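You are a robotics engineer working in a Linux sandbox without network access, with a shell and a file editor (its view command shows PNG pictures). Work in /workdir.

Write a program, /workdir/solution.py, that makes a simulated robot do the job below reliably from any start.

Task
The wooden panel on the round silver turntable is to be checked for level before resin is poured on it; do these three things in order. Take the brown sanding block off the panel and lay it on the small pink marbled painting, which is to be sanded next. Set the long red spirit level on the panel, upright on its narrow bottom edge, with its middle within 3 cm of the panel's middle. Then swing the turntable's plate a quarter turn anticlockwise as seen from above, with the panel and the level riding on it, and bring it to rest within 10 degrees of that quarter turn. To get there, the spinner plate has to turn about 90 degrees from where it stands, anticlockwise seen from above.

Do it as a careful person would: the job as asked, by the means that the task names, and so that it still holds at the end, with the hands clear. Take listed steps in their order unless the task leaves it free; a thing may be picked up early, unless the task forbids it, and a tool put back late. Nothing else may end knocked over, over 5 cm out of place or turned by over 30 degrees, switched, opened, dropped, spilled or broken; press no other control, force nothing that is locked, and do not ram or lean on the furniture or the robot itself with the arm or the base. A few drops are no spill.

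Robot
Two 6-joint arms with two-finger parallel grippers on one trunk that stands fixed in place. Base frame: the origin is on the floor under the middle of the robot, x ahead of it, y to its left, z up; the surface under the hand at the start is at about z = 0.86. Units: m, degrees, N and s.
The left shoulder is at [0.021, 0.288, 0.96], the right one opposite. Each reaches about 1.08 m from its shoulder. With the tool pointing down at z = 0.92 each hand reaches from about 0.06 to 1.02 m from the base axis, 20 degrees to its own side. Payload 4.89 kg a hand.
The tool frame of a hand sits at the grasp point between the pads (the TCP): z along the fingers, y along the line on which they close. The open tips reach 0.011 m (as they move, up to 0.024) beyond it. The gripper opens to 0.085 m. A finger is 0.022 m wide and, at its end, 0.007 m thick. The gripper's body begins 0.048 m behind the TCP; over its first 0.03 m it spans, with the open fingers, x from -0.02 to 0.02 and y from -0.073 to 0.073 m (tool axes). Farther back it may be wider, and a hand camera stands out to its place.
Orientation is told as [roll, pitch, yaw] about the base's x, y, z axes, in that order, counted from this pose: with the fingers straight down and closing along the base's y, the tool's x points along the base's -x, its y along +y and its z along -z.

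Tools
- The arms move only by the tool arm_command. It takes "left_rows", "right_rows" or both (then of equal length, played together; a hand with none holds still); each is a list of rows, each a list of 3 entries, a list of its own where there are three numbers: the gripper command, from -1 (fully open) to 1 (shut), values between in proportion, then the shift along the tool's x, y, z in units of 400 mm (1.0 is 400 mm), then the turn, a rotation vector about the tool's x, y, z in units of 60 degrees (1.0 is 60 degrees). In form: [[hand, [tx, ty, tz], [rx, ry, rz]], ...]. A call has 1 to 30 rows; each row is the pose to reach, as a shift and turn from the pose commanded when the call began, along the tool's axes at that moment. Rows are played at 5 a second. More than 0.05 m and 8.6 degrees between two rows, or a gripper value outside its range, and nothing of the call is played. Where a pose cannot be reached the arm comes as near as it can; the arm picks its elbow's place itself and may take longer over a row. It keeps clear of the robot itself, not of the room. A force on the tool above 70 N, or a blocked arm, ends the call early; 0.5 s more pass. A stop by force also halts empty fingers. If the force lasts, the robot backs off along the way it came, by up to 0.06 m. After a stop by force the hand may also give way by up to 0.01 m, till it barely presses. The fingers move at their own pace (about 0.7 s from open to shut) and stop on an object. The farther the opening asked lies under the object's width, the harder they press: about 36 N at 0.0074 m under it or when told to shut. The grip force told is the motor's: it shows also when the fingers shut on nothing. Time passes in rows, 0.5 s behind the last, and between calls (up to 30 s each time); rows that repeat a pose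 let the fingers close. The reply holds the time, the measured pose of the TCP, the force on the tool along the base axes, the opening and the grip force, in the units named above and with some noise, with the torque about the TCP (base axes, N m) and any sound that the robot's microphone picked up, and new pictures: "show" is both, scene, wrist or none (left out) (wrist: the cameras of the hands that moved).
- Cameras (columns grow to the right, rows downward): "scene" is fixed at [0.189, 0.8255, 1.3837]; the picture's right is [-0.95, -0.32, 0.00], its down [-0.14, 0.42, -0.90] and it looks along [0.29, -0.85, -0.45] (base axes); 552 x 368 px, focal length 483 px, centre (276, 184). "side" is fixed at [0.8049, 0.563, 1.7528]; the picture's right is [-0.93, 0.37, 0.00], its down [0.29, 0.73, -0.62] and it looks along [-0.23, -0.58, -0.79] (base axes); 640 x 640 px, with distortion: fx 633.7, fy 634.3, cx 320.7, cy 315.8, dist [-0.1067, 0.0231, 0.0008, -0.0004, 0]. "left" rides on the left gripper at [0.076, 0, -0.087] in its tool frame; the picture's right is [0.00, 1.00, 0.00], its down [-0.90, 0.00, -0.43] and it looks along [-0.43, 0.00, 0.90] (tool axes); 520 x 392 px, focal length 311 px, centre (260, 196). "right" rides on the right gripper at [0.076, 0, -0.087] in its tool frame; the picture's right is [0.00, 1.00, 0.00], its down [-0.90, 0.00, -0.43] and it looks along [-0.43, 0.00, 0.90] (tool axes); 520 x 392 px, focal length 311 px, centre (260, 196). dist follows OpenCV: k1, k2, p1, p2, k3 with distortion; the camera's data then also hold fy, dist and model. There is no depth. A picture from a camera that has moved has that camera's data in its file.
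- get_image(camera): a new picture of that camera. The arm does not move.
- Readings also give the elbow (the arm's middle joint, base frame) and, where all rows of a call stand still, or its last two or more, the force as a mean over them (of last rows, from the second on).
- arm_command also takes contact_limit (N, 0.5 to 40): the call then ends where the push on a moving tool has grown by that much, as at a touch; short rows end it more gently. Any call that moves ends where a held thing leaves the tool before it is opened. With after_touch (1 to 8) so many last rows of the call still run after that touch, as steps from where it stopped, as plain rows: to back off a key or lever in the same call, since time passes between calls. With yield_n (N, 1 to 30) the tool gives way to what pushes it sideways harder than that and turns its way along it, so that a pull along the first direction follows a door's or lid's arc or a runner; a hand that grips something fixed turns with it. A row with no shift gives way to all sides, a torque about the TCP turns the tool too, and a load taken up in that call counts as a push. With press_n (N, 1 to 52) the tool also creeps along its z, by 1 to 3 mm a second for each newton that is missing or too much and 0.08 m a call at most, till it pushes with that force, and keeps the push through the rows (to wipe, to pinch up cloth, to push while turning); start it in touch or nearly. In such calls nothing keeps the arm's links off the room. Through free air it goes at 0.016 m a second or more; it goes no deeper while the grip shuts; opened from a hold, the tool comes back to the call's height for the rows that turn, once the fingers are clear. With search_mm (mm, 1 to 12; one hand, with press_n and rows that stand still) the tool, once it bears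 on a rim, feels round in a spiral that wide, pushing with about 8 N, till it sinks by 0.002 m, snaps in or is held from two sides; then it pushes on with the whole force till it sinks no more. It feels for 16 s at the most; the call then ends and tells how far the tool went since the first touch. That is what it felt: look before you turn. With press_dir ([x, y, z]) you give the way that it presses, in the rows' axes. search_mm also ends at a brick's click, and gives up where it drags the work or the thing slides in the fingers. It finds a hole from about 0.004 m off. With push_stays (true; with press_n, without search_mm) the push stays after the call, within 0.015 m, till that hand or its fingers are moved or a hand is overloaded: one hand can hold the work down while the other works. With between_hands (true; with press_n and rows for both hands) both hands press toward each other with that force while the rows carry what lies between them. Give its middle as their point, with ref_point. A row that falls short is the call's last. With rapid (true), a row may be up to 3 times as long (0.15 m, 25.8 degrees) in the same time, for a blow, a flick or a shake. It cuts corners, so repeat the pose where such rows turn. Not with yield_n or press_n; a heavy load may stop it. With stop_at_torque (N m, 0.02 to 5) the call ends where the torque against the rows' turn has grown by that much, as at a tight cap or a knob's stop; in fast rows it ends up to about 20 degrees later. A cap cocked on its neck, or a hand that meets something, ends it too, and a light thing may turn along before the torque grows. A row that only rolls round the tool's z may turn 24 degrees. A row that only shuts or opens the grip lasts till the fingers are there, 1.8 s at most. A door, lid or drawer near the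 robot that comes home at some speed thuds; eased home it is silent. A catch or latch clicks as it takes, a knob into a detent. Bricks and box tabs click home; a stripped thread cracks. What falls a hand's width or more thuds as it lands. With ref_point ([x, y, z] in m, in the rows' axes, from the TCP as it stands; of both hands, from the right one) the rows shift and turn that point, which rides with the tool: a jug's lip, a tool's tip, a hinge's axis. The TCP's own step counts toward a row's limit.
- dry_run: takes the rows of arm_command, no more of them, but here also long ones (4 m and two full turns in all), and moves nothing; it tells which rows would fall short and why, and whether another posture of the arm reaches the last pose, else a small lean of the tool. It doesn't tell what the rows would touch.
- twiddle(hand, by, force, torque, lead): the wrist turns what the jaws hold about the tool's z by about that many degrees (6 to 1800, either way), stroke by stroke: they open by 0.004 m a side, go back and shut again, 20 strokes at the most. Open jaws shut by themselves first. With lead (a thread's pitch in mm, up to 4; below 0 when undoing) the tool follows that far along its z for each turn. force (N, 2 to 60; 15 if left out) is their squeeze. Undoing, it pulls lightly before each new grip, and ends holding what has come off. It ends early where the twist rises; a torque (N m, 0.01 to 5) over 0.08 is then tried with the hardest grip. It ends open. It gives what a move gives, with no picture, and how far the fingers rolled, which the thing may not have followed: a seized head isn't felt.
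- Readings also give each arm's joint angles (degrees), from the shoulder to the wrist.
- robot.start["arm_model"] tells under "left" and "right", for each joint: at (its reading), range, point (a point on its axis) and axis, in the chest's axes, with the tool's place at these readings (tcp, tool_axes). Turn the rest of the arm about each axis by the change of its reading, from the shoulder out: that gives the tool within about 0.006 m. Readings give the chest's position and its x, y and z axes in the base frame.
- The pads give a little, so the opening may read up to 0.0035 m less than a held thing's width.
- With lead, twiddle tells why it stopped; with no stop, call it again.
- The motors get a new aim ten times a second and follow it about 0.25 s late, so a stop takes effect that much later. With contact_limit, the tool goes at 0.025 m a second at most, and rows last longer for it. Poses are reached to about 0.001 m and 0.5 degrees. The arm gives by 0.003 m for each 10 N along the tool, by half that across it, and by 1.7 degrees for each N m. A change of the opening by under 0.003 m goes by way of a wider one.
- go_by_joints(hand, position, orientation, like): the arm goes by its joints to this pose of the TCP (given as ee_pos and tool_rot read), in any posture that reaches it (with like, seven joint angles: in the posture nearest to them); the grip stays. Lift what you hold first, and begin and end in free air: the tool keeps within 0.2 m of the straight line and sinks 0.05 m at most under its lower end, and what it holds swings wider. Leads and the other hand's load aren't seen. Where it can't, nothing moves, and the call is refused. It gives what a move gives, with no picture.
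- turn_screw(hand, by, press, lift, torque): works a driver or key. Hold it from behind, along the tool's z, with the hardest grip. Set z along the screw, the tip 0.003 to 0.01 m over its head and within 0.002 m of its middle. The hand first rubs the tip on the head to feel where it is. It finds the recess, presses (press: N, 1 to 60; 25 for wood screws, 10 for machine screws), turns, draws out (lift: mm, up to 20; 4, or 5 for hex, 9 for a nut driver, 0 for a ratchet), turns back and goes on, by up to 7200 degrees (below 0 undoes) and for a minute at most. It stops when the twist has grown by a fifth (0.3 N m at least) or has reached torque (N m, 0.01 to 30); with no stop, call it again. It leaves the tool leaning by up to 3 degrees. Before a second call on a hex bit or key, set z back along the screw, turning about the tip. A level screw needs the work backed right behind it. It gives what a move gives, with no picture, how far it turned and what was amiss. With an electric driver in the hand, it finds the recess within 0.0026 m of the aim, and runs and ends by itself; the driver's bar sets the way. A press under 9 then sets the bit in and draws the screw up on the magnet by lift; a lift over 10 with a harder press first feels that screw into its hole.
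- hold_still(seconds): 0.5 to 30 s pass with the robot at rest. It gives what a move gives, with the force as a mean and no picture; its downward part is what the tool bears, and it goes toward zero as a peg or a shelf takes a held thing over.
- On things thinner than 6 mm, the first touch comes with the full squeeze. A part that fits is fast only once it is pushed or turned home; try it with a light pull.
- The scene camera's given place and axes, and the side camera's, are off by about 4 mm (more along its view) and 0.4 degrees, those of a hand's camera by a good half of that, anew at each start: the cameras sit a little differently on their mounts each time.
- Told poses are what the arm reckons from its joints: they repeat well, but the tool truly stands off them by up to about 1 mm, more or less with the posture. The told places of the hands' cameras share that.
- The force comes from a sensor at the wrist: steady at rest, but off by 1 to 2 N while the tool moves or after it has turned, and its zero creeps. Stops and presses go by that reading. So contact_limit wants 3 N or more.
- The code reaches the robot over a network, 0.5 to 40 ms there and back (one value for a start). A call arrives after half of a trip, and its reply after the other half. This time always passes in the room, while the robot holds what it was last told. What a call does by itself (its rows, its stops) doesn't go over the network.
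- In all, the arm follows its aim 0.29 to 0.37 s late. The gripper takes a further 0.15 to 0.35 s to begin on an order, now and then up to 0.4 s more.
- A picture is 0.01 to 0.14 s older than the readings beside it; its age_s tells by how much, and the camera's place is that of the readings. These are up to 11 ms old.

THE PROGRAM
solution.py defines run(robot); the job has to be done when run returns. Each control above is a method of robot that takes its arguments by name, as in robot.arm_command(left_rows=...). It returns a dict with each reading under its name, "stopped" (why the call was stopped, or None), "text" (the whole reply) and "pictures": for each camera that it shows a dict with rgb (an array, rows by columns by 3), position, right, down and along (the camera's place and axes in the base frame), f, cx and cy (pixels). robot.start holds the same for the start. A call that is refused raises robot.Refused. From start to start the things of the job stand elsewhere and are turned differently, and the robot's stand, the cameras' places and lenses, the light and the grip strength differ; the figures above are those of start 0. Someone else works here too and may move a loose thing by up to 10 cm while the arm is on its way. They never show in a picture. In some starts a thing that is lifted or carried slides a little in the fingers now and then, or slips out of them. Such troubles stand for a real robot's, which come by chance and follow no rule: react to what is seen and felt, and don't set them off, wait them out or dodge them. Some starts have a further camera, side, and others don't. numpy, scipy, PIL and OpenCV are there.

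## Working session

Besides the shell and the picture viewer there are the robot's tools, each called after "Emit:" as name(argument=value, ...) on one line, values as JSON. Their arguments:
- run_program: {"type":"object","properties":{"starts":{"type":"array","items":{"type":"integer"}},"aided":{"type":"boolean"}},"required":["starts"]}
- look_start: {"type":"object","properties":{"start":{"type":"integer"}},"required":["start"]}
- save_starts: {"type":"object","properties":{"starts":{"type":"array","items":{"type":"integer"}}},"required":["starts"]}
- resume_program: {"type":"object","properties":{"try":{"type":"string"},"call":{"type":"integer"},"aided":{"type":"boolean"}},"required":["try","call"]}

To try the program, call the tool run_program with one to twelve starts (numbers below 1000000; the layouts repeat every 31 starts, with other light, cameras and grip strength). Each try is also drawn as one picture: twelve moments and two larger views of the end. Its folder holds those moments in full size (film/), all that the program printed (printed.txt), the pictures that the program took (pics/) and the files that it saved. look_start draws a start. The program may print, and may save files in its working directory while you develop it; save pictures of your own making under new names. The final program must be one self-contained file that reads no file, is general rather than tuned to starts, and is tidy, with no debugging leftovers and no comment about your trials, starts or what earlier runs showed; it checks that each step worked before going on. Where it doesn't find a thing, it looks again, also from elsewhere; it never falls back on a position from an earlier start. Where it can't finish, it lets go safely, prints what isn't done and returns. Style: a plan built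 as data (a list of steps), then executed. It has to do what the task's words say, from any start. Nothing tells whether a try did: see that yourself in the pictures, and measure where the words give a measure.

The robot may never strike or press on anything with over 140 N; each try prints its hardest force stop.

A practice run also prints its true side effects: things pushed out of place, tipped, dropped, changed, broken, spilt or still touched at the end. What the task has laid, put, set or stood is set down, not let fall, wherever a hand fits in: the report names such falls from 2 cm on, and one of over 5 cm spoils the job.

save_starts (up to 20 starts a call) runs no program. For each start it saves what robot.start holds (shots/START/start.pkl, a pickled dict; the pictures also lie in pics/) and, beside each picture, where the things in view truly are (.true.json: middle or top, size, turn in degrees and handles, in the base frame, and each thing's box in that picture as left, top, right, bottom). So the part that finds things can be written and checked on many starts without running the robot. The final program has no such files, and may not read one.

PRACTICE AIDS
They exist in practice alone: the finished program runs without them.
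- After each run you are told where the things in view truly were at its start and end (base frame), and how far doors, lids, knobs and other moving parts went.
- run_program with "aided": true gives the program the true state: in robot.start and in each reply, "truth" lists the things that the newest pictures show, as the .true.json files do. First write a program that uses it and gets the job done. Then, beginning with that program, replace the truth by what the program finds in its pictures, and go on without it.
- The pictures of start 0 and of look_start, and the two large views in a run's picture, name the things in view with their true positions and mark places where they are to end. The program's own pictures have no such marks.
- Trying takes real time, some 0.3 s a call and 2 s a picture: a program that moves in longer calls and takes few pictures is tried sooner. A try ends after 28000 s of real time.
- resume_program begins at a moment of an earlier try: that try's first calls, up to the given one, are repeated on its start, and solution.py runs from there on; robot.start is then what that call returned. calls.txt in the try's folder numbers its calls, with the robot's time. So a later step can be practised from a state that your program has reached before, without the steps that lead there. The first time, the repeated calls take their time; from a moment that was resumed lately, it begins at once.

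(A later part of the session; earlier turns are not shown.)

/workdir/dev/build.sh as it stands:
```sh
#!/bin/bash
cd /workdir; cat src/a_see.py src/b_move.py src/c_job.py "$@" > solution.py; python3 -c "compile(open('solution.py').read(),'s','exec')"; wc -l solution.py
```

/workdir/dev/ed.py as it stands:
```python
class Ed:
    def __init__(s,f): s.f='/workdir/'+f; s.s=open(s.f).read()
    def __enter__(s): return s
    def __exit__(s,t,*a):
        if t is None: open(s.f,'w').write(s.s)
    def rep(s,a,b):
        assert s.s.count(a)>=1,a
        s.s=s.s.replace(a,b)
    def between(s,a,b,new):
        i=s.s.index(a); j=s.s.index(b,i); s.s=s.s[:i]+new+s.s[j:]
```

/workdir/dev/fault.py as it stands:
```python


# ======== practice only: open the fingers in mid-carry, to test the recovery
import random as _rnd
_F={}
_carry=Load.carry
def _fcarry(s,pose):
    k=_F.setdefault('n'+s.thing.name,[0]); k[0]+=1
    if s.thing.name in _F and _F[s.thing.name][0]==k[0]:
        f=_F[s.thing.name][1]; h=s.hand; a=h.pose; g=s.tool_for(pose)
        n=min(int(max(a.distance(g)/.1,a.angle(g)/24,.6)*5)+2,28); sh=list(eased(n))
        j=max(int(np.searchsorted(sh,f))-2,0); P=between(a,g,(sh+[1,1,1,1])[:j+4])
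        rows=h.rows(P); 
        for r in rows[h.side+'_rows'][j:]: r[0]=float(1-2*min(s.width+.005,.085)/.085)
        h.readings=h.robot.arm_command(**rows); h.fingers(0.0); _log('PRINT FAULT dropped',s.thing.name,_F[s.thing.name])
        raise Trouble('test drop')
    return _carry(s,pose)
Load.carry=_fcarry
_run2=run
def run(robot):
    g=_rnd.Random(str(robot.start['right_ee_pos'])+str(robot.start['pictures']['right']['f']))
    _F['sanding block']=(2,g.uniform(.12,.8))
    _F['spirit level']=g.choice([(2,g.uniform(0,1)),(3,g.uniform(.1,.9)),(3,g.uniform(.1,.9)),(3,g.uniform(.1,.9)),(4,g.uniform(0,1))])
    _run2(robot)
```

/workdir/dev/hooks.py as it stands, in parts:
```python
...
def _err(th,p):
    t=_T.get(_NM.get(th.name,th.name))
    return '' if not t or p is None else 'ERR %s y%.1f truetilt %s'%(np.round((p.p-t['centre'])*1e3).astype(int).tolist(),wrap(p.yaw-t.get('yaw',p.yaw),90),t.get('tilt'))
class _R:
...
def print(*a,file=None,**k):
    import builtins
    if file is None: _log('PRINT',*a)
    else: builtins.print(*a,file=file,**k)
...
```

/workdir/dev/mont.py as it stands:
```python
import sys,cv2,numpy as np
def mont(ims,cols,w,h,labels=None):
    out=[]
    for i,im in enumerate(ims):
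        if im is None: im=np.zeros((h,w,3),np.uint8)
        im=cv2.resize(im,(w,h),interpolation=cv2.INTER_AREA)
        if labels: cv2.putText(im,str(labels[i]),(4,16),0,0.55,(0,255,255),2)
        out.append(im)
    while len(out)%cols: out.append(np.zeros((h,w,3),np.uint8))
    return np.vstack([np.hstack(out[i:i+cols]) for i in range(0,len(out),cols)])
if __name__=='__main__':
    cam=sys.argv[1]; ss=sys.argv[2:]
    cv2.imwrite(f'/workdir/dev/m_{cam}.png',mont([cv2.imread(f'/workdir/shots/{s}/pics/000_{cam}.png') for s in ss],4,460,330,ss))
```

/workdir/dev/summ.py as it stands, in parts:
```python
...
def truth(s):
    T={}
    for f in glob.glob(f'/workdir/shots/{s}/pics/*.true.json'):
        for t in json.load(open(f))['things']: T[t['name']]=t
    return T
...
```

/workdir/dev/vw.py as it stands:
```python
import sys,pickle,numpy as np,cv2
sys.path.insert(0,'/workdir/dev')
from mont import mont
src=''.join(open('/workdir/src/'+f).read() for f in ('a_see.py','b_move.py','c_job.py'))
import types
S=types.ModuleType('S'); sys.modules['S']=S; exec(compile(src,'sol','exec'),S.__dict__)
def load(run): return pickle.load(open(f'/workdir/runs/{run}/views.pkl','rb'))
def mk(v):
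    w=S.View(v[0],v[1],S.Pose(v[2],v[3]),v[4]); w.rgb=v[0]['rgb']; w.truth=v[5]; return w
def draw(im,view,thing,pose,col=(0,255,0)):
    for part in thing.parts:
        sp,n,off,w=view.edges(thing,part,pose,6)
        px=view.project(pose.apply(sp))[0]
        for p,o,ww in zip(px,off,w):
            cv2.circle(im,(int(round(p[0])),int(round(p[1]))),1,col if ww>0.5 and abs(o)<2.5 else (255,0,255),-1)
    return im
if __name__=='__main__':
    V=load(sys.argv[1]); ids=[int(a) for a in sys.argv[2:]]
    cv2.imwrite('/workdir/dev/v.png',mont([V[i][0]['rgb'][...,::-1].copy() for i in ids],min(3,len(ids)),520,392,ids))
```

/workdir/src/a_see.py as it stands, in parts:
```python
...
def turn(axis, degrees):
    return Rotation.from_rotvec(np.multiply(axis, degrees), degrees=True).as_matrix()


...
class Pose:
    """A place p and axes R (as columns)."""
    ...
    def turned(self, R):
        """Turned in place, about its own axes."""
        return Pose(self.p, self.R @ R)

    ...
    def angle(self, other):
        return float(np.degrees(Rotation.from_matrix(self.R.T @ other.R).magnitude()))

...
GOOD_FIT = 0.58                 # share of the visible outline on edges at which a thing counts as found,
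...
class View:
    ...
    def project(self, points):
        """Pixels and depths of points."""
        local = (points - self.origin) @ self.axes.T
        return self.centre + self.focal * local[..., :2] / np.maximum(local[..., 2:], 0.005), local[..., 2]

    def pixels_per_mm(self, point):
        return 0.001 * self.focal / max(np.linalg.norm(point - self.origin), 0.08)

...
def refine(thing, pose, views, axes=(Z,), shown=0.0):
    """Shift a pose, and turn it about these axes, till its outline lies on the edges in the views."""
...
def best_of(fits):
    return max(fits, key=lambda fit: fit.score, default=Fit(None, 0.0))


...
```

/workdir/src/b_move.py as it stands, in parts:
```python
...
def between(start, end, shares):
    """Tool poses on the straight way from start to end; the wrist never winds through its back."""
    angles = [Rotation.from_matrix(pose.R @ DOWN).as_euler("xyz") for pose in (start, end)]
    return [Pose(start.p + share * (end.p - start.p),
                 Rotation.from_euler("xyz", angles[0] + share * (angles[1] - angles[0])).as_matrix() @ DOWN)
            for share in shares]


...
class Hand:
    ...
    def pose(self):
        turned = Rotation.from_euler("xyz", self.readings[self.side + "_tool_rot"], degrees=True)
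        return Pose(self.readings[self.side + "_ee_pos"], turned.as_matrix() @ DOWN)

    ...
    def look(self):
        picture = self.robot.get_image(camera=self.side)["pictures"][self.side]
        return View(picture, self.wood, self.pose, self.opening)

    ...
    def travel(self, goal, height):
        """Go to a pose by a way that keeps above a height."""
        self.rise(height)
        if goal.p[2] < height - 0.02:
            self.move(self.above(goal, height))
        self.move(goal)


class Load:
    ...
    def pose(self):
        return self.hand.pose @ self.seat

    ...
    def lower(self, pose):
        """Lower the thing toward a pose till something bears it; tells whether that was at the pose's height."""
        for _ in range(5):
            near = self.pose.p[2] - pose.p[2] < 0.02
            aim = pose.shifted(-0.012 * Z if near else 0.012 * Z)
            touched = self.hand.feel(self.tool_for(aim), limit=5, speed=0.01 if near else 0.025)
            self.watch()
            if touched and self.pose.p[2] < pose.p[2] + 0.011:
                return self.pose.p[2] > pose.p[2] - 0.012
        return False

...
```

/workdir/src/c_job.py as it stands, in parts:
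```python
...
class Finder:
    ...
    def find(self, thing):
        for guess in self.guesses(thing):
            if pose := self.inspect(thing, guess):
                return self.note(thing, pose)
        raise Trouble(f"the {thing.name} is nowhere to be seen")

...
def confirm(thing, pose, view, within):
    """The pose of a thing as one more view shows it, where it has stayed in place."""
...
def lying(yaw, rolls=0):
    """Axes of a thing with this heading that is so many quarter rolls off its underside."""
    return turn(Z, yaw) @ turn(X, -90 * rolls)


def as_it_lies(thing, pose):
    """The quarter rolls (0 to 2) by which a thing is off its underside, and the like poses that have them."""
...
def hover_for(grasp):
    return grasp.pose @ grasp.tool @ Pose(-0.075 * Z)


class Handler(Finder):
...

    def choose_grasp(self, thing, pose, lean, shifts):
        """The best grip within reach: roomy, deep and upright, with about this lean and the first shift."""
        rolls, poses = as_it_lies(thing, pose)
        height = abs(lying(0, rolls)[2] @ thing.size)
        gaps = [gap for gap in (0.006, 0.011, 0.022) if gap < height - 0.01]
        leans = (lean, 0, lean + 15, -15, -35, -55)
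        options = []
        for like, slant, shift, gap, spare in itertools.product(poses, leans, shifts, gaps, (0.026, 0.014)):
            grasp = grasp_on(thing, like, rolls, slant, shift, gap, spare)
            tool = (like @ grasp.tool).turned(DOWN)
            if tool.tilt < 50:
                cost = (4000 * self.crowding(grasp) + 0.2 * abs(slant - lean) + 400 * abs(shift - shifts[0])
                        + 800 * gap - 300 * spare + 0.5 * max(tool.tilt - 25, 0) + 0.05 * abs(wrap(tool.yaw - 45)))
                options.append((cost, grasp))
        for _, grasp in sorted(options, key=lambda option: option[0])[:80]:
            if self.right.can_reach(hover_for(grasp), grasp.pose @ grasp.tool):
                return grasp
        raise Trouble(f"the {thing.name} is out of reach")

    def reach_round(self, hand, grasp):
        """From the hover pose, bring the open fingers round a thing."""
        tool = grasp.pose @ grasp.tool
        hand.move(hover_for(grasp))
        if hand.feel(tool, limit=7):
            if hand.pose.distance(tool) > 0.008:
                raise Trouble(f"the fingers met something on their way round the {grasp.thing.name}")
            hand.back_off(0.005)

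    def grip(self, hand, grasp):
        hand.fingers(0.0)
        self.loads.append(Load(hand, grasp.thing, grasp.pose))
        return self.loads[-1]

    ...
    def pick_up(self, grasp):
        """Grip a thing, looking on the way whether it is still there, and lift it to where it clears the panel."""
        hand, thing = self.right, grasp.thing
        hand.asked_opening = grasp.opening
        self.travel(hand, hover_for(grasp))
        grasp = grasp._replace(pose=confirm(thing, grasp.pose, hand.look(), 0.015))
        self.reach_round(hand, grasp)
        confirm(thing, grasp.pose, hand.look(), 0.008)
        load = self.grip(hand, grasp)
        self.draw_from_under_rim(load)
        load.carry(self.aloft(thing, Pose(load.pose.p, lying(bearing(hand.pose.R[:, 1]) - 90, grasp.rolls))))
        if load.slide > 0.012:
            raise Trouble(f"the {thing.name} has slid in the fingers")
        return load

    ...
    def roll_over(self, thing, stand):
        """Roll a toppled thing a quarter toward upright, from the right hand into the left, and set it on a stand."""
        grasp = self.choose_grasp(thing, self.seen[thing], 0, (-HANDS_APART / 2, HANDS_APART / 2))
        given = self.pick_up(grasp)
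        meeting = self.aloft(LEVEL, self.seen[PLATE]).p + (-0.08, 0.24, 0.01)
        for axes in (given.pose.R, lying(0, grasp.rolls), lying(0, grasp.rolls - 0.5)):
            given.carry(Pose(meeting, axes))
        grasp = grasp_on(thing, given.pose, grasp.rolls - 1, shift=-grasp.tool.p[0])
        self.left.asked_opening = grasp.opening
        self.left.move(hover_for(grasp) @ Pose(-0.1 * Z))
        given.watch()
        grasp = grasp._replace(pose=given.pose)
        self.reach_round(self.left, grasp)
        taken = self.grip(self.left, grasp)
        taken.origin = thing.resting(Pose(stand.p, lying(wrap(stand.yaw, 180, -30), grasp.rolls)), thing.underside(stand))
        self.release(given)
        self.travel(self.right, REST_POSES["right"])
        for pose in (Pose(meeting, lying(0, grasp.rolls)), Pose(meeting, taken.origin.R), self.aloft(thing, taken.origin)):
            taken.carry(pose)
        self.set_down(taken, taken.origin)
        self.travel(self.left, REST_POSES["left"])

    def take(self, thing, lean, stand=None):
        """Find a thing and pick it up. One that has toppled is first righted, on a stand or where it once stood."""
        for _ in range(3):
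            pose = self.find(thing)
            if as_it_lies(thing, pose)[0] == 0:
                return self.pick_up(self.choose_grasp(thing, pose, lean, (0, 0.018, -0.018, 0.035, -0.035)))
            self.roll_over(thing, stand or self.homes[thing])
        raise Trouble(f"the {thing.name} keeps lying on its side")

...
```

View /workdir/dev/v.png

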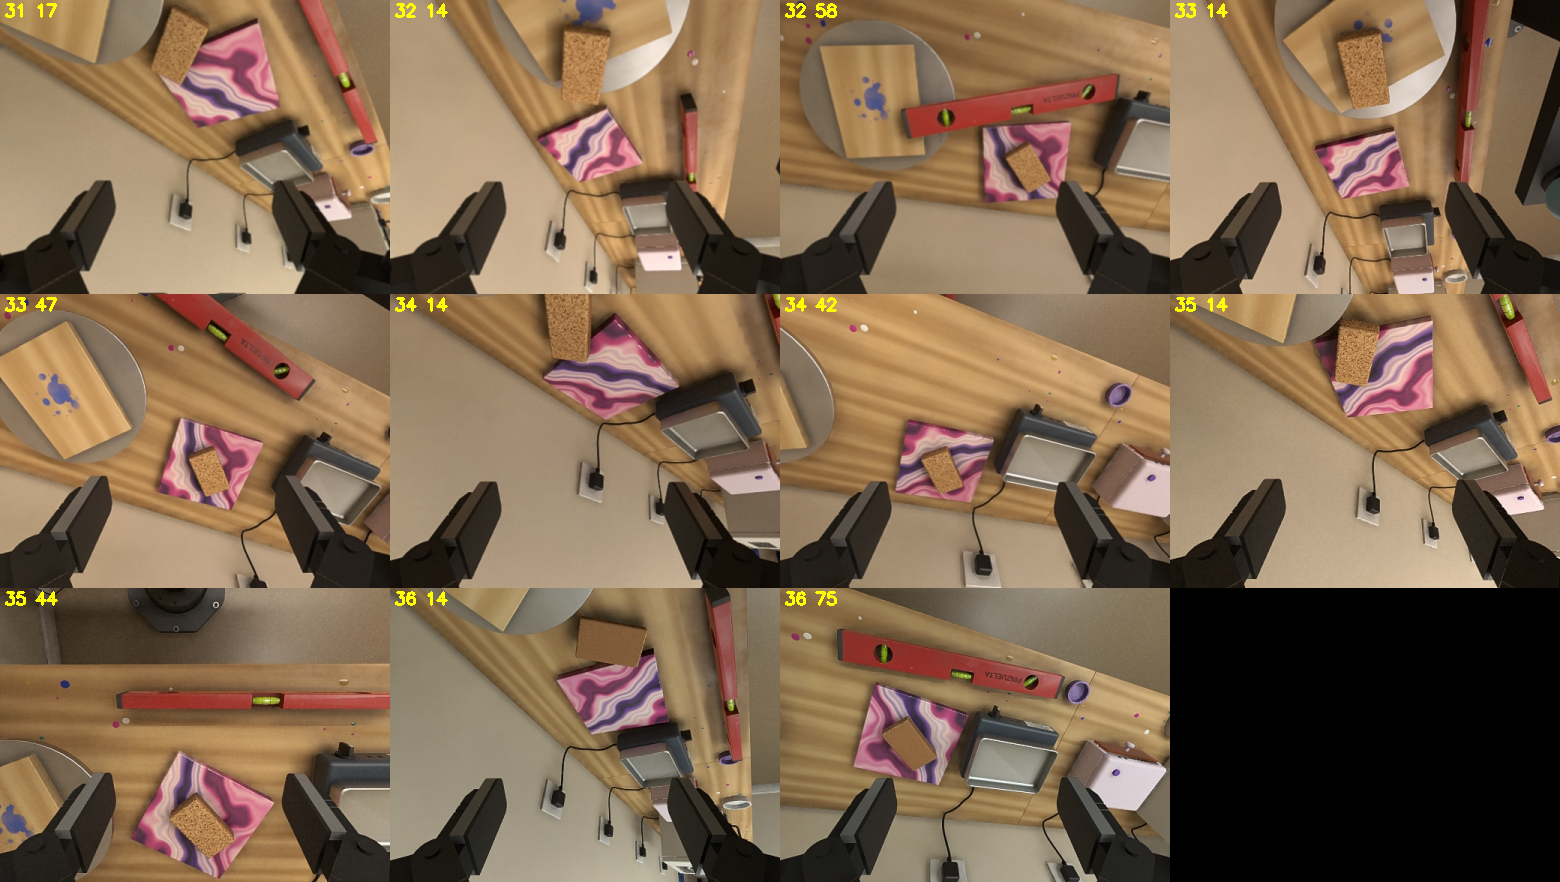

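```bash
cd /workdir && awk '$1>=119 && $1<=127' runs/007_start34/log.txt | cut -c1-170; echo; awk '$1>=68 && $1<=74' runs/007_start31/log.txt | cut -c1-170; echo;  awk '$1>=56 && $1<=78 || $1>=133 && $1<=140' runs/007_start36/log.txt | grep -v dry | cut -c1-130; echo; for s in 32 33 35; do echo == $s; grep -E "PRINT|choose|measure (sand|spir)" runs/007_start$s/log.txt | sed -E 's/While trying to [^:]*://; s/sanding //; s/spirit //; s/truetilt/tt/' | grep -vE "t0.0 score .* tt 0|test drop" | cut -c1-150; done
```

```text
119  137.3    mv r 2 [0.5183, 0.1144, 0.8902] [0.3, 0.0, 89.7] F [0.0, -0.9, -0.5] w 0.0221 35.8 []
121  139.7    mv r 8 [0.5182, 0.1144, 1.0019] [0.3, 0.0, 89.7] F [0.0, -0.4, -4.4] w 0.0221 35.8 []
122  139.7 watch [37] slide 1.2 pitch 0.0 ERR [1, 0, -1] y-0.2 truetilt 0
123  141.7    mv r 6 [0.5876, 0.1251, 1.0029] [0.3, 0.0, 107.7] F [0.3, 0.0, -0.5] w 0.0276 0.1 [('heard', 'thud')]
124  143.3    mv r 2 [0.5876, 0.1251, 1.0029] [0.3, 0.0, 107.7] F [0.0, -0.2, -0.2] w 0.0 28.7 [('heard', 'thud, thud, thud')]
124  143.3 PRINT FAULT dropped spirit level (2, 0.9022172826144085)
124  143.3 PRINT While trying to stand the spirit level on the panel: test drop.
125  144.1    mv r 1 [0.5876, 0.1251, 1.0029] [0.3, 0.0, 107.7] F [0.2, 0.2, -0.4] w 0.0 28.3 []
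125  144.1 !! watch Trouble('the spirit level is not in the fingers')
126  145.8    mv r 2 [0.5876, 0.1251, 1.0029] [0.3, 0.0, 107.7] F [0.0, 0.1, -0.4] w 0.0401 0.0 []
127  147.8    mv r 7 [0.5876, 0.1253, 1.0731] [0.2, 0.0, 107.7] F [0.0, 0.0, -0.6] w 0.0401 0.0 []

 69   76.2    mv r 9 [0.6966, -0.0418, 1.0694] [0.0, -4.9, 23.1] F [0.2, 1.1, -2.4] w 0.0853 0.0 []
 70   77.8    mv r 5 [0.6984, -0.0414, 0.9784] [0.0, -4.9, 23.0] F [0.0, 0.7, -1.8] w 0.0853 0.2 []
 71   77.8  confirm sanding block [22] score 0.73 shift [2.5, 1.0, -6.7] vial 0.00 ERR [1, 0, -3] y0.0 truetilt 14
 72   79.5    mv r 5 [0.6996, -0.0397, 0.9772] [-0.1, -4.9, 24.4] F [0.3, 0.8, -2.1] w 0.0853 0.0 []
 73   83.3    mv r 16 [0.7062, -0.036, 0.9035] [-0.3, -5.2, 23.9] F [0.0, 0.0, 0.0] w 0.0853 0.0 []
 74   83.3  confirm sanding block [23] score 0.48 shift [12.6, 5.8, -10.7] vial 0.00 ERR [14, 6, -7] y-1.1 truetilt 14
 74   83.3 PRINT While trying to lay the sanding block on the painting: the sanding block is no longer where it was seen.

 56   66.9    mv r 20 [0.5961, 0.0344, 1.0708] [-0.1, -6.6, -36.3] F [0.9, -1.2, -1.5] w 0.0852 0.1 []
 57   68.5    mv r 5 [0.5955, 0.0344, 0.9779] [-0.1, -6.6, -36.3] F [0.9, -1.3, -1.1] w 0.0852 0.1 []
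 58   68.5  confirm sanding block [16] score 0.74 shift [2.6, -0.7, -5.2] vial 0.00 ERR [2, -1, 4] y-0.1 truetilt 161
 59   70.2    mv r 5 [0.5979, 0.0335, 0.9777] [0.0, -6.6, -36.8] F [0.6, -1.5, -1.6] w 0.0852 0.1 []
 60   74.1    mv r 16 [0.6057, 0.0281, 0.9033] [0.6, -6.6, -37.4] F [0.5, 0.0, -0.1] w 0.0852 0.1 []
 61   74.1  confirm sanding block [17] score 0.70 shift [0.7, -0.4, -9.8] vial 0.00 ERR [3, -1, -1] y0.1 truetilt 161
 62   76.4    mv r 2 [0.6057, 0.0281, 0.9036] [0.6, -6.6, -37.4] F [0.2, 0.3, 0.0] w 0.066 43.6 []
 64   78.5    mv r 7 [0.6057, 0.0289, 0.9969] [0.1, -6.7, -37.8] F [0.4, 0.4, -1.0] w 0.066 43.4 []
 65   78.5 watch [19] slide 4.1 pitch 0.0 ERR [1, -2, 4] y-0.5 truetilt 161
 67   83.3    mv r 20 [0.655, 0.1775, 1.0022] [0.8, -6.7, 44.8] F [-0.4, 0.7, 0.5] w 0.066 43.9 []
 68   83.3 watch [20] slide 4.5 pitch 0.0 ERR [2, 1, 4] y-0.9 truetilt 160
 69   87.7    mv r 18 [0.6557, 0.1777, 0.9211] [0.7, -6.7, 44.8] F [-0.2, 0.6, 1.3] w 0.066 43.9 []
 70   87.7 watch [21] slide 3.9 pitch 0.0 ERR [3, 1, 5] y-0.9 truetilt 160
 71   89.0    mv r 14 [0.6555, 0.1777, 0.9207] [0.4, -6.7, 44.8] F [0.1, 0.7, 2.2] w 0.066 43.6 [('stopped in row 4 (right hand)',
 72   89.0 watch [22] slide 3.6 pitch 0.0 ERR [3, 1, 5] y-0.9 truetilt 161
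 73   90.5    mv r 14 [0.6555, 0.1776, 0.9206] [0.4, -6.7, 44.8] F [0.1, 0.4, 2.9] w 0.066 43.2 [('stopped in row 4 (right hand)',
 74   90.5 watch [23] slide 3.6 pitch 0.0 ERR [3, 1, 5] y-0.9 truetilt 161
 75   92.0    mv r 14 [0.6554, 0.1774, 0.9206] [0.4, -6.7, 44.8] F [0.3, 0.4, 2.2] w 0.066 43.9 [('stopped in row 4 (right hand)',
 76   92.0 watch [24] slide 3.7 pitch 0.0 ERR [3, 1, 5] y-0.9 truetilt 161
 77   93.3    mv r 14 [0.6556, 0.1774, 0.9206] [0.4, -6.7, 44.8] F [0.1, 0.5, 2.9] w 0.066 43.9 [('stopped in row 3 (right hand)',
 78   93.3 watch [25] slide 3.5 pitch 0.0 ERR [3, 1, 5] y-0.9 truetilt 161
 78   93.3 lower False
 78   93.3 PRINT While trying to lay the sanding block on the painting: the sanding block did not come to rest where it should.
133  156.6  confirm sanding block [38] score 0.87 shift [-0.1, -0.1, 3.2] vial 0.00 ERR [1, 3, 3] y0.7 truetilt 180
134  158.9    mv r 2 [0.6752, 0.202, 0.9037] [0.1, -6.8, 45.6] F [-0.1, -0.5, -0.5] w 0.0619 44.0 []
136  161.0    mv r 7 [0.6751, 0.2017, 0.9974] [0.1, -6.8, 45.6] F [0.0, -0.5, -1.1] w 0.0619 43.9 []
137  161.0 watch [40] slide 0.6 pitch 0.0 ERR [2, 2, 0] y-0.3 truetilt 180
139  162.8    mv r 5 [0.6558, 0.1784, 0.9974] [0.1, -6.9, 44.6] F [0.2, -0.3, -0.4] w 0.0504 0.2 [('heard', 'thud')]
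139  162.8 !! watch Trouble('the sanding block is not in the fingers')
139  162.8 PRINT While trying to lay the sanding block on the painting: the sanding block is not in the fingers.
140  163.8    mv r 1 [0.6558, 0.1784, 0.9975] [0.1, -6.9, 44.6] F [0.2, -0.3, -0.3] w 0.0 35.7 [('stopped in row 1 (right hand)', 
140  163.8 !! watch Trouble('the sanding block is not in the fingers')

== 32
 21   20.3 choose_grasp [0.6, -0.1401, 0.957] y89.6 t0.0 tool [0.0, 0.0, 0.011] lean 12 open 0.085 crowd 0.0000
 35   38.6 PRINT FAULT dropped block (2, 0.29091960003012673)
 61   65.5 choose_grasp [0.6208, -0.0734, 0.957] y65.4 t0.0 tool [0.0, 0.0, 0.011] lean 12 open 0.085 crowd 0.0000
 67   76.2 PRINT  the fingers met something on their way round the block.
 91  101.4 choose_grasp [0.615, -0.1377, 0.957] y66.2 t0.0 tool [0.0, 0.0, 0.011] lean 12 open 0.085 crowd 0.0000
106  124.5 PRINT  the block is not in the fingers.
127  146.1 choose_grasp [0.6972, 0.1915, 0.893] y44.4 t0.0 tool [0.0, 0.0, 0.011] lean 12 open 0.085 crowd 0.0000
156  178.0  measure block [43, 44] [0.6964, 0.1894, 0.8899] y44.5 t0.6 score 0.88 ERR [1, 2, -3] y0.5 tt 0
168  190.3 choose_grasp [0.4624, 0.309, 0.886] y89.8 t0.0 tool [0.0, 0.0, 0.004] lean 0 open 0.048 crowd 0.0000
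183  215.6 PRINT FAULT dropped level (3, 0.5123861420502649)
194  231.3  measure block [54, 55] [0.6967, 0.1897, 0.8895] y44.5 t0.6 score 0.88 ERR [2, 3, -4] y0.5 tt 0
205  242.0  measure level [58, 59] [0.55, 0.1239, 0.9139] y108.1 t91.2 score 0.92 ERR [0, 2, -1] y0.1 tt 91
214  251.4  measure level [60, 61, 62] [0.5499, 0.1243, 0.9139] y108.1 t91.3 score 0.91 ERR [0, 2, -1] y0.1 tt 91
215  251.4 choose_grasp [0.5499, 0.1243, 0.9139] y-71.9 t91.3 tool [-0.03, -0.015, 0.0] lean 0 open 1.078 crowd 0.0000
248  314.8 PRINT  the level is not in the fingers.
260  332.5  measure block [75, 76] [0.6964, 0.1894, 0.8901] y44.5 t0.6 score 0.88 ERR [1, 2, -3] y0.5 tt 0
272  344.6  measure level [79, 80] [0.4613, 0.3136, 0.8852] y-90.6 t0.2 score 0.91 ERR [0, 3, -1] y-0.6 tt 0
273  344.6 choose_grasp [0.4613, 0.3136, 0.8868] y89.4 t0.2 tool [0.0, 0.0, 0.004] lean 0 open 0.048 crowd 0.0000
310  400.1  measure block [92, 93] [0.6966, 0.1896, 0.8899] y44.5 t0.6 score 0.87 ERR [2, 3, -3] y0.5 tt 0
337  448.3 PRINT All steps are done and checked.
== 33
 21   19.7 choose_grasp [0.6012, -0.1436, 0.957] y89.9 t0.0 tool [0.0, 0.0, 0.011] lean 7 open 0.085 crowd 0.0000
 35   37.5 PRINT FAULT dropped block (2, 0.1579304151259946)
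 52   57.9 choose_grasp [0.6065, -0.113, 0.957] y88.3 t0.0 tool [0.0, 0.0, 0.011] lean 7 open 0.085 crowd 0.0000
 59   68.2 PRINT  the block is no longer where it was seen.
 76   88.1 choose_grasp [0.5967, -0.1507, 0.957] y88.6 t0.0 tool [0.0, 0.0, 0.011] lean 7 open 0.085 crowd 0.0000
105  123.7  measure block [29, 30] [0.6654, 0.1771, 0.8883] y44.5 t0.1 score 0.91 ERR [0, -2, -5] y-0.5 tt 0
113  132.0  measure level [33] [0.4228, -0.1506, 0.9016] y90.2 t180.0 score 0.64 ERR [2, -203, 16] y0.2 tt 0
126  147.7 choose_grasp [0.4185, 0.0508, 0.886] y90.2 t0.0 tool [0.0, 0.0, 0.004] lean 0 open 0.048 crowd 0.0000
139  170.1 PRINT FAULT dropped level (2, 0.9570177917940145)
150  186.5  measure block [43, 44] [0.6655, 0.1774, 0.8879] y44.5 t0.1 score 0.91 ERR [1, -2, -5] y-0.5 tt 0
161  197.8  measure level [47, 48] [0.3739, 0.0706, 0.8708] y80.4 t90.0 score 0.92 ERR [-3, -2, 0] y0.4 tt 90
168  206.8  measure level [49, 50, 51] [0.374, 0.0725, 0.87] y80.2 t90.0 score 0.90 ERR [-3, -1, -1] y0.2 tt 90
169  206.8 choose_grasp [0.374, 0.0725, 0.871] y-99.8 t90.0 tool [-0.03, -0.015, 0.0] lean 0 open 1.078 crowd 0.0000
216  291.8 choose_grasp [0.4157, 0.0477, 0.886] y90.6 t0.0 tool [0.0, 0.0, 0.004] lean 0 open 0.048 crowd 0.0000
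253  345.6  measure block [79, 80] [0.6654, 0.1773, 0.8883] y44.5 t0.1 score 0.92 ERR [0, -2, -5] y-0.5 tt 0
280  392.7 PRINT All steps are done and checked.
== 35
 20   19.2 choose_grasp [0.647, -0.19, 0.957] y89.6 t0.0 tool [0.0, 0.0, 0.01] lean 5 open 0.085 crowd 0.0000
 34   38.7 PRINT FAULT dropped block (2, 0.7440343550564988)
 52   58.1 choose_grasp [0.674, 0.0202, 0.893] y37.9 t0.0 tool [0.0, 0.0, 0.01] lean 5 open 0.085 crowd 0.0000
 92  105.8 choose_grasp [0.4591, 0.0975, 0.886] y89.9 t0.0 tool [0.0, 0.0, 0.004] lean 0 open 0.048 crowd 0.0000
107  130.9 PRINT FAULT dropped level (3, 0.543111994125798)
149  181.4 choose_grasp [0.456, 0.1999, 0.886] y89.6 t0.0 tool [0.0, 0.0, 0.004] lean 0 open 0.048 crowd 0.0000
179  228.8  measure level [58, 59] [0.648, -0.1875, 0.969] y20.1 t0.1 score 0.88 ERR [-4, 0, 1] y0.1 tt 0
213  286.0 PRINT All steps are done and checked.
```

```bash
cd /workdir/dev && cat > t6.py <<'EOF'
from vw import *
ims=[];lb=[]
def ev(v,th,pose):
    m=v.maps[th.look]; im=v.rgb[...,::-1]*.6+np.nan_to_num(m)[...,None]*100; im[np.isnan(m),0]+=100
    im=draw(np.ascontiguousarray(np.clip(im,0,255).astype(np.uint8)),v,th,pose)
    c=v.project(pose.p)[0]; r=v.pixels_per_mm(pose.p)*95
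    return cv2.getRectSubPix(im,(int(2*r),int(2*r)),(float(c[0]),float(c[1])))
th=S.BLOCK
for run,sets in (('007_start31',[[6,7],[8,9,10],[8,9,10,11],[17,18],[19,20,21],[19,20,21,22],[19,20,21,22,23],[26,27],[32,33],[38,39]]),('007_start34',[[14,15],[16,17,18],[16,17,18,19]]),('007_start36',[[14,15],[14,15,16],[14,15,16,17]])):
  V=load(run)
  for ids in sets:
    vs=[mk(V[i]) for i in ids]; t=vs[0].truth['sanding block']
    f=S.refine(th,S.Pose(t['centre'],S.turn(S.Z,t['yaw'])),vs)
    l=S.best_of(S.refine(th,f.pose.turned(S.turn(a,d)),vs,(S.X,S.Y,S.Z)) for a in(S.X,S.Y) for d in(-15,0,15))
    print(run,ids,'flat %.2f lean %.2f'%(f.score,l.score),'tilt %.1f'%l.pose.tilt,np.round(np.degrees(np.arcsin(l.pose.R[2,:2]))),t['tilt'],np.round((l.pose.p-t['centre'])*1e3))
    if ids in([8,9,10,11],[19,20,21,22,23],[16,17,18,19],[14,15,16,17]):
        for v,i in zip(vs,ids): ims.append(ev(v,th,l.pose)); lb.append(i)
print(t)
cv2.imwrite('v.png',mont(ims,6,260,260,lb))
EOF
python3 t6.py
```

```text
007_start31 [6, 7] flat 0.78 lean 0.82 tilt 6.8 [4. 5.] 0 [ 2. -1. -4.]
007_start31 [8, 9, 10] flat 0.74 lean 0.77 tilt 6.3 [5. 3.] 0 [ 1. -1. -4.]
007_start31 [8, 9, 10, 11] flat 0.73 lean 0.73 tilt 0.9 [ 0. -1.] 0 [ 1.  1. -6.]
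007_start31 [17, 18] flat 0.65 lean 0.65 tilt 13.4 [-5. 12.] 14 [ 0. -1. -5.]
007_start31 [19, 20, 21] flat 0.71 lean 0.77 tilt 13.3 [ -5. -12.] 14 [-1. -0. -4.]
007_start31 [19, 20, 21, 22] flat 0.65 lean 0.74 tilt 11.2 [ -6. -10.] 14 [ 0.  0. -4.]
007_start31 [19, 20, 21, 22, 23] flat 0.61 lean 0.72 tilt 15.0 [ -8. -12.] 14 [ 1.  0. -4.]
007_start31 [26, 27] flat 0.78 lean 0.80 tilt 9.0 [ 0. -9.] 14 [-2. -0.  1.]
007_start31 [32, 33] flat 0.69 lean 0.72 tilt 10.0 [  1. -10.] 14 [-3. -1.  2.]
007_start31 [38, 39] flat 0.72 lean 0.76 tilt 11.4 [ -3. -11.] 14 [-1. -0. -1.]
007_start34 [14, 15] flat 0.72 lean 0.75 tilt 18.2 [ 9. 15.] 10 [-0.  1. 17.]
007_start34 [16, 17, 18] flat 0.64 lean 0.74 tilt 10.5 [-7. -8.] 10 [3. 1. 0.]
007_start34 [16, 17, 18, 19] flat 0.60 lean 0.74 tilt 8.8 [-6. -6.] 10 [2. 0. 2.]
007_start36 [14, 15] flat 0.71 lean 0.73 tilt 5.6 [ 1. -6.] 161 [-0. -0.  7.]
007_start36 [14, 15, 16] flat 0.65 lean 0.71 tilt 18.4 [  1. -18.] 161 [ 2. -0.  5.]
007_start36 [14, 15, 16, 17] flat 0.50 lean 0.72 tilt 18.6 [  1. -19.] 161 [ 3. -1.  4.]
{'name': 'sanding block', 'centre': [0.603, 0.029, 0.884], 'size': [0.11, 0.062, 0.03], 'yaw': 143.0, 'tilt': 161, 'foot_top_z': [0.86, 0.909]}
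```

View /workdir/dev/v.png

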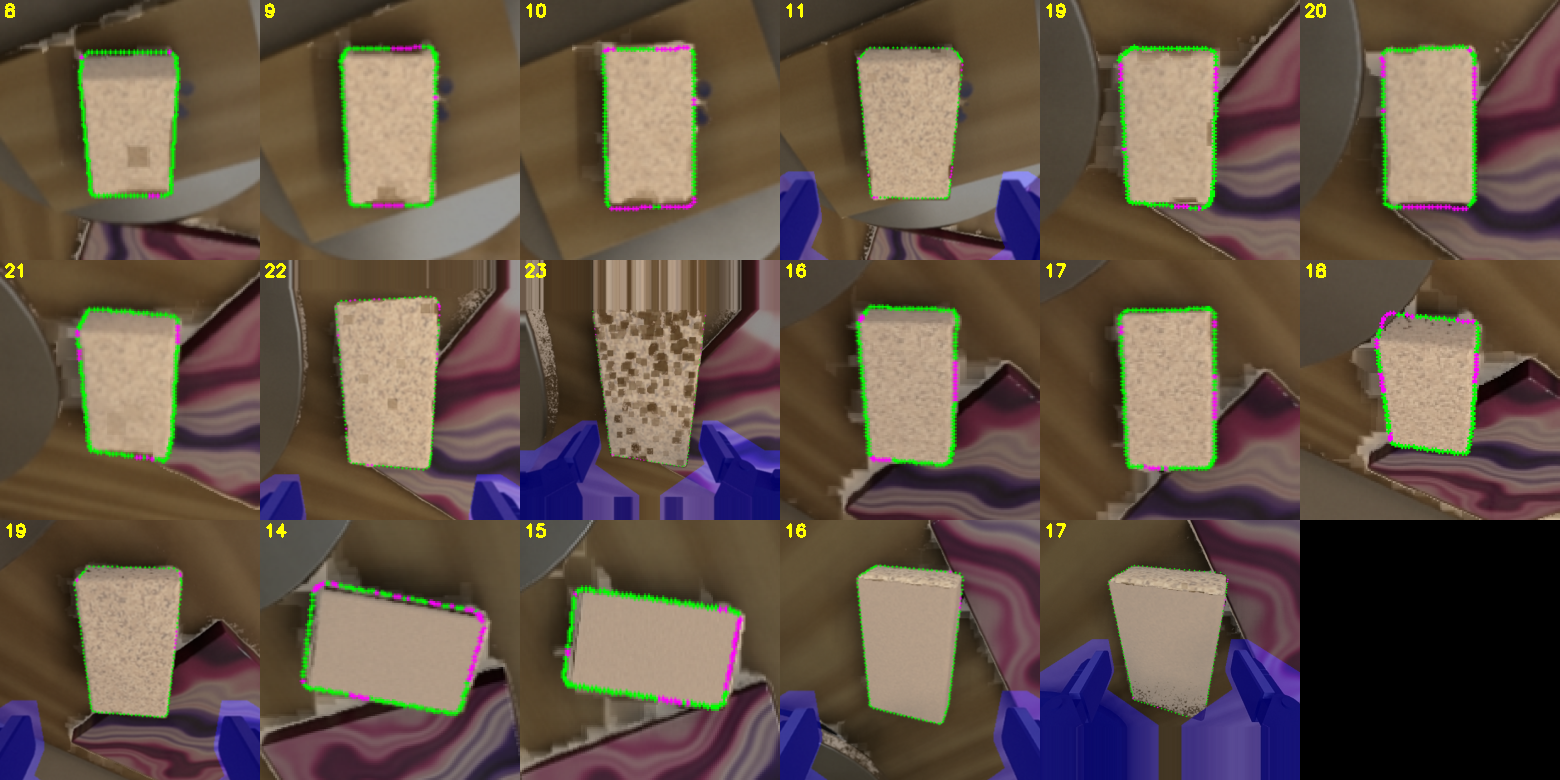

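```bash
cd /workdir/dev && cat > t7.py <<'EOF'
from vw import *
import glob,re
TH={t.name:t for t in (S.BLOCK,S.LEVEL)}
for d in sorted(glob.glob('/workdir/runs/00[67]*')):
    run=d.split('/')[-1]; V=load(run); last={}; ch=False; n=0
    for l in open(d+'/log.txt'):
        m=re.search(r'measure (s\w+ \w+) (\[[0-9, ]+\])',l)
        if m: last[m[1]]=eval(m[2])
        if 'choose_grasp' in l: ch=True
        m=re.search(r'confirm (s\w+ \w+) \[(\d+)',l)
        if m and ch:
            ch=False; th=TH[m[1]]; vs=[mk(V[i]) for i in last[m[1]]+[int(m[2])]]; t=vs[0].truth[m[1]]
            p=S.refine(th,S.Pose(t['centre'],S.lying(t['yaw'],round(t['tilt']/90))),vs[:-1]).pose
            a=S.refine(th,p,vs); b=S.best_of(S.refine(th,p.turned(S.turn(S.X,r)),vs,(S.X,S.Y,S.Z)) for r in(0,15,-15))
            if b.pose.angle(a.pose)>3 or t['tilt']%90>2 or a.score<.7: print(run,m[1],len(vs),'asis %.2f freed %.2f ang %.1f true %s'%(a.score,b.score,b.pose.angle(a.pose),t['tilt']))
EOF
python3 t7.py
```

```text
006_start12 sanding block 3 asis 0.56 freed 0.59 ang 5.7 true 0
006_start14 sanding block 3 asis 0.74 freed 0.75 ang 3.8 true 0
006_start15 spirit level 4 asis 0.88 freed 0.89 ang 4.3 true 90
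007_start31 sanding block 4 asis 0.65 freed 0.74 ang 13.6 true 14
007_start31 sanding block 3 asis 0.68 freed 0.78 ang 10.8 true 14
007_start31 sanding block 3 asis 0.61 freed 0.71 ang 10.4 true 14
007_start31 sanding block 3 asis 0.64 freed 0.76 ang 13.1 true 14
007_start31 sanding block 3 asis 0.67 freed 0.76 ang 10.7 true 14
007_start31 sanding block 3 asis 0.64 freed 0.78 ang 12.9 true 14
007_start31 sanding block 3 asis 0.63 freed 0.71 ang 13.9 true 14
007_start32 spirit level 4 asis 0.28 freed 0.90 ang 11.9 true 91
007_start34 sanding block 4 asis 0.60 freed 0.74 ang 8.9 true 10
007_start35 sanding block 3 asis 0.73 freed 0.75 ang 3.3 true 0
007_start36 sanding block 3 asis 0.65 freed 0.71 ang 18.6 true 161
007_start36 spirit level 3 asis 0.68 freed 0.77 ang 3.6 true 0
007_start36 spirit level 3 asis 0.68 freed 0.77 ang 3.1 true 0
007_start36 spirit level 3 asis 0.66 freed 0.76 ang 3.5 true 0
007_start36 spirit level 3 asis 0.65 freed 0.73 ang 3.8 true 0
007_start36 spirit level 3 asis 0.69 freed 0.77 ang 3.3 true 0
007_start36 spirit level 3 asis 0.68 freed 0.77 ang 2.5 true 0
```

```bash
cd /workdir/dev && cat > e6.py <<'EOF'
from ed import Ed
with Ed('src/c_job.py') as e:
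    e.rep('''    def reach_round(self, hand, grasp):''','''    def approach(self, thing, lean, shifts):
        """Hover over the best grip. The closer view tells whether the thing is still there, and better how it leans."""
        for _ in range(2):
            grasp = self.choose_grasp(thing, lean, shifts)
            self.right.asked_opening = grasp.opening
            self.travel(self.right, hover_for(grasp))
            self.views.append(self.right.look())
            as_seen = refine(thing, grasp.pose, self.views)
            freed = best_of(refine(thing, grasp.pose.turned(turn(X, roll)), self.views, (X, Y, Z)) for roll in (0, 15, -15))
            if freed.score < max(as_seen.score + 0.04, GOOD_FIT) or freed.pose.angle(as_seen.pose) < 6:
                break
            self.seen[thing] = freed.pose
        return grasp._replace(pose=confirm(thing, grasp.pose, self.views[-1], 0.015))

    def reach_round(self, hand, grasp):''')
    e.rep("def choose_grasp(self, thing, pose, lean, shifts):","def choose_grasp(self, thing, lean, shifts):")
    e.rep("rolls, poses = as_it_lies(thing, pose)","rolls, poses = as_it_lies(thing, self.seen[thing])")
    e.between('        """Grip a thing, looking on the way','        load = self.grip(hand, grasp)','''        """From the hover pose, grip a thing and lift it, level, to where it clears the panel."""
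        hand, thing = self.right, grasp.thing
        self.reach_round(hand, grasp)
        confirm(thing, grasp.pose, hand.look(), 0.015)
''')
    e.rep("grasp = self.choose_grasp(thing, self.seen[thing], 0, (","grasp = self.approach(thing, 0, (")
    e.rep('''            pose = self.find(thing)
            if as_it_lies(thing, pose)[0] == 0:
                return self.pick_up(self.choose_grasp(thing, pose, lean, (''','''            if as_it_lies(thing, self.find(thing))[0] == 0:
                return self.pick_up(self.approach(thing, lean, (''')
with Ed('src/b_move.py') as e:
    e.rep("        for _ in range(5):\n            near","        for slack in (0.008, 0.008, 0.011, 0.014, 0.018):\n            near")
    e.rep("pose.p[2] + 0.011:","pose.p[2] + slack:")
with Ed('dev/fault.py') as e:
    e.rep("g.uniform(.12,.8)","g.uniform(.3,.7)")
EOF
python3 e6.py; cd ..; bash dev/build.sh dev/hooks.py dev/fault.py
cat > dev/f.sh <<'EOF'
#!/bin/bash
for d in /workdir/runs/$1*; do echo == $(basename $d); grep -E "PRINT|Trace|Error|choose|measure (sand|spir)" $d/log.txt | sed -E 's/While trying to [^:]*://; s/sanding //; s/spirit //; s/truetilt/tt/; s/; the commanded.*//; s/(0\.[0-9]{3})[0-9]+/\1/g' | grep -vE "t0.[0-9] score .* tt 0|test drop|t0.[0-9] tool .0.0, .*crowd 0.0000|None score" | cut -c1-140 | head -${2:-22}; done
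EOF
```

```text
1156 solution.py
```

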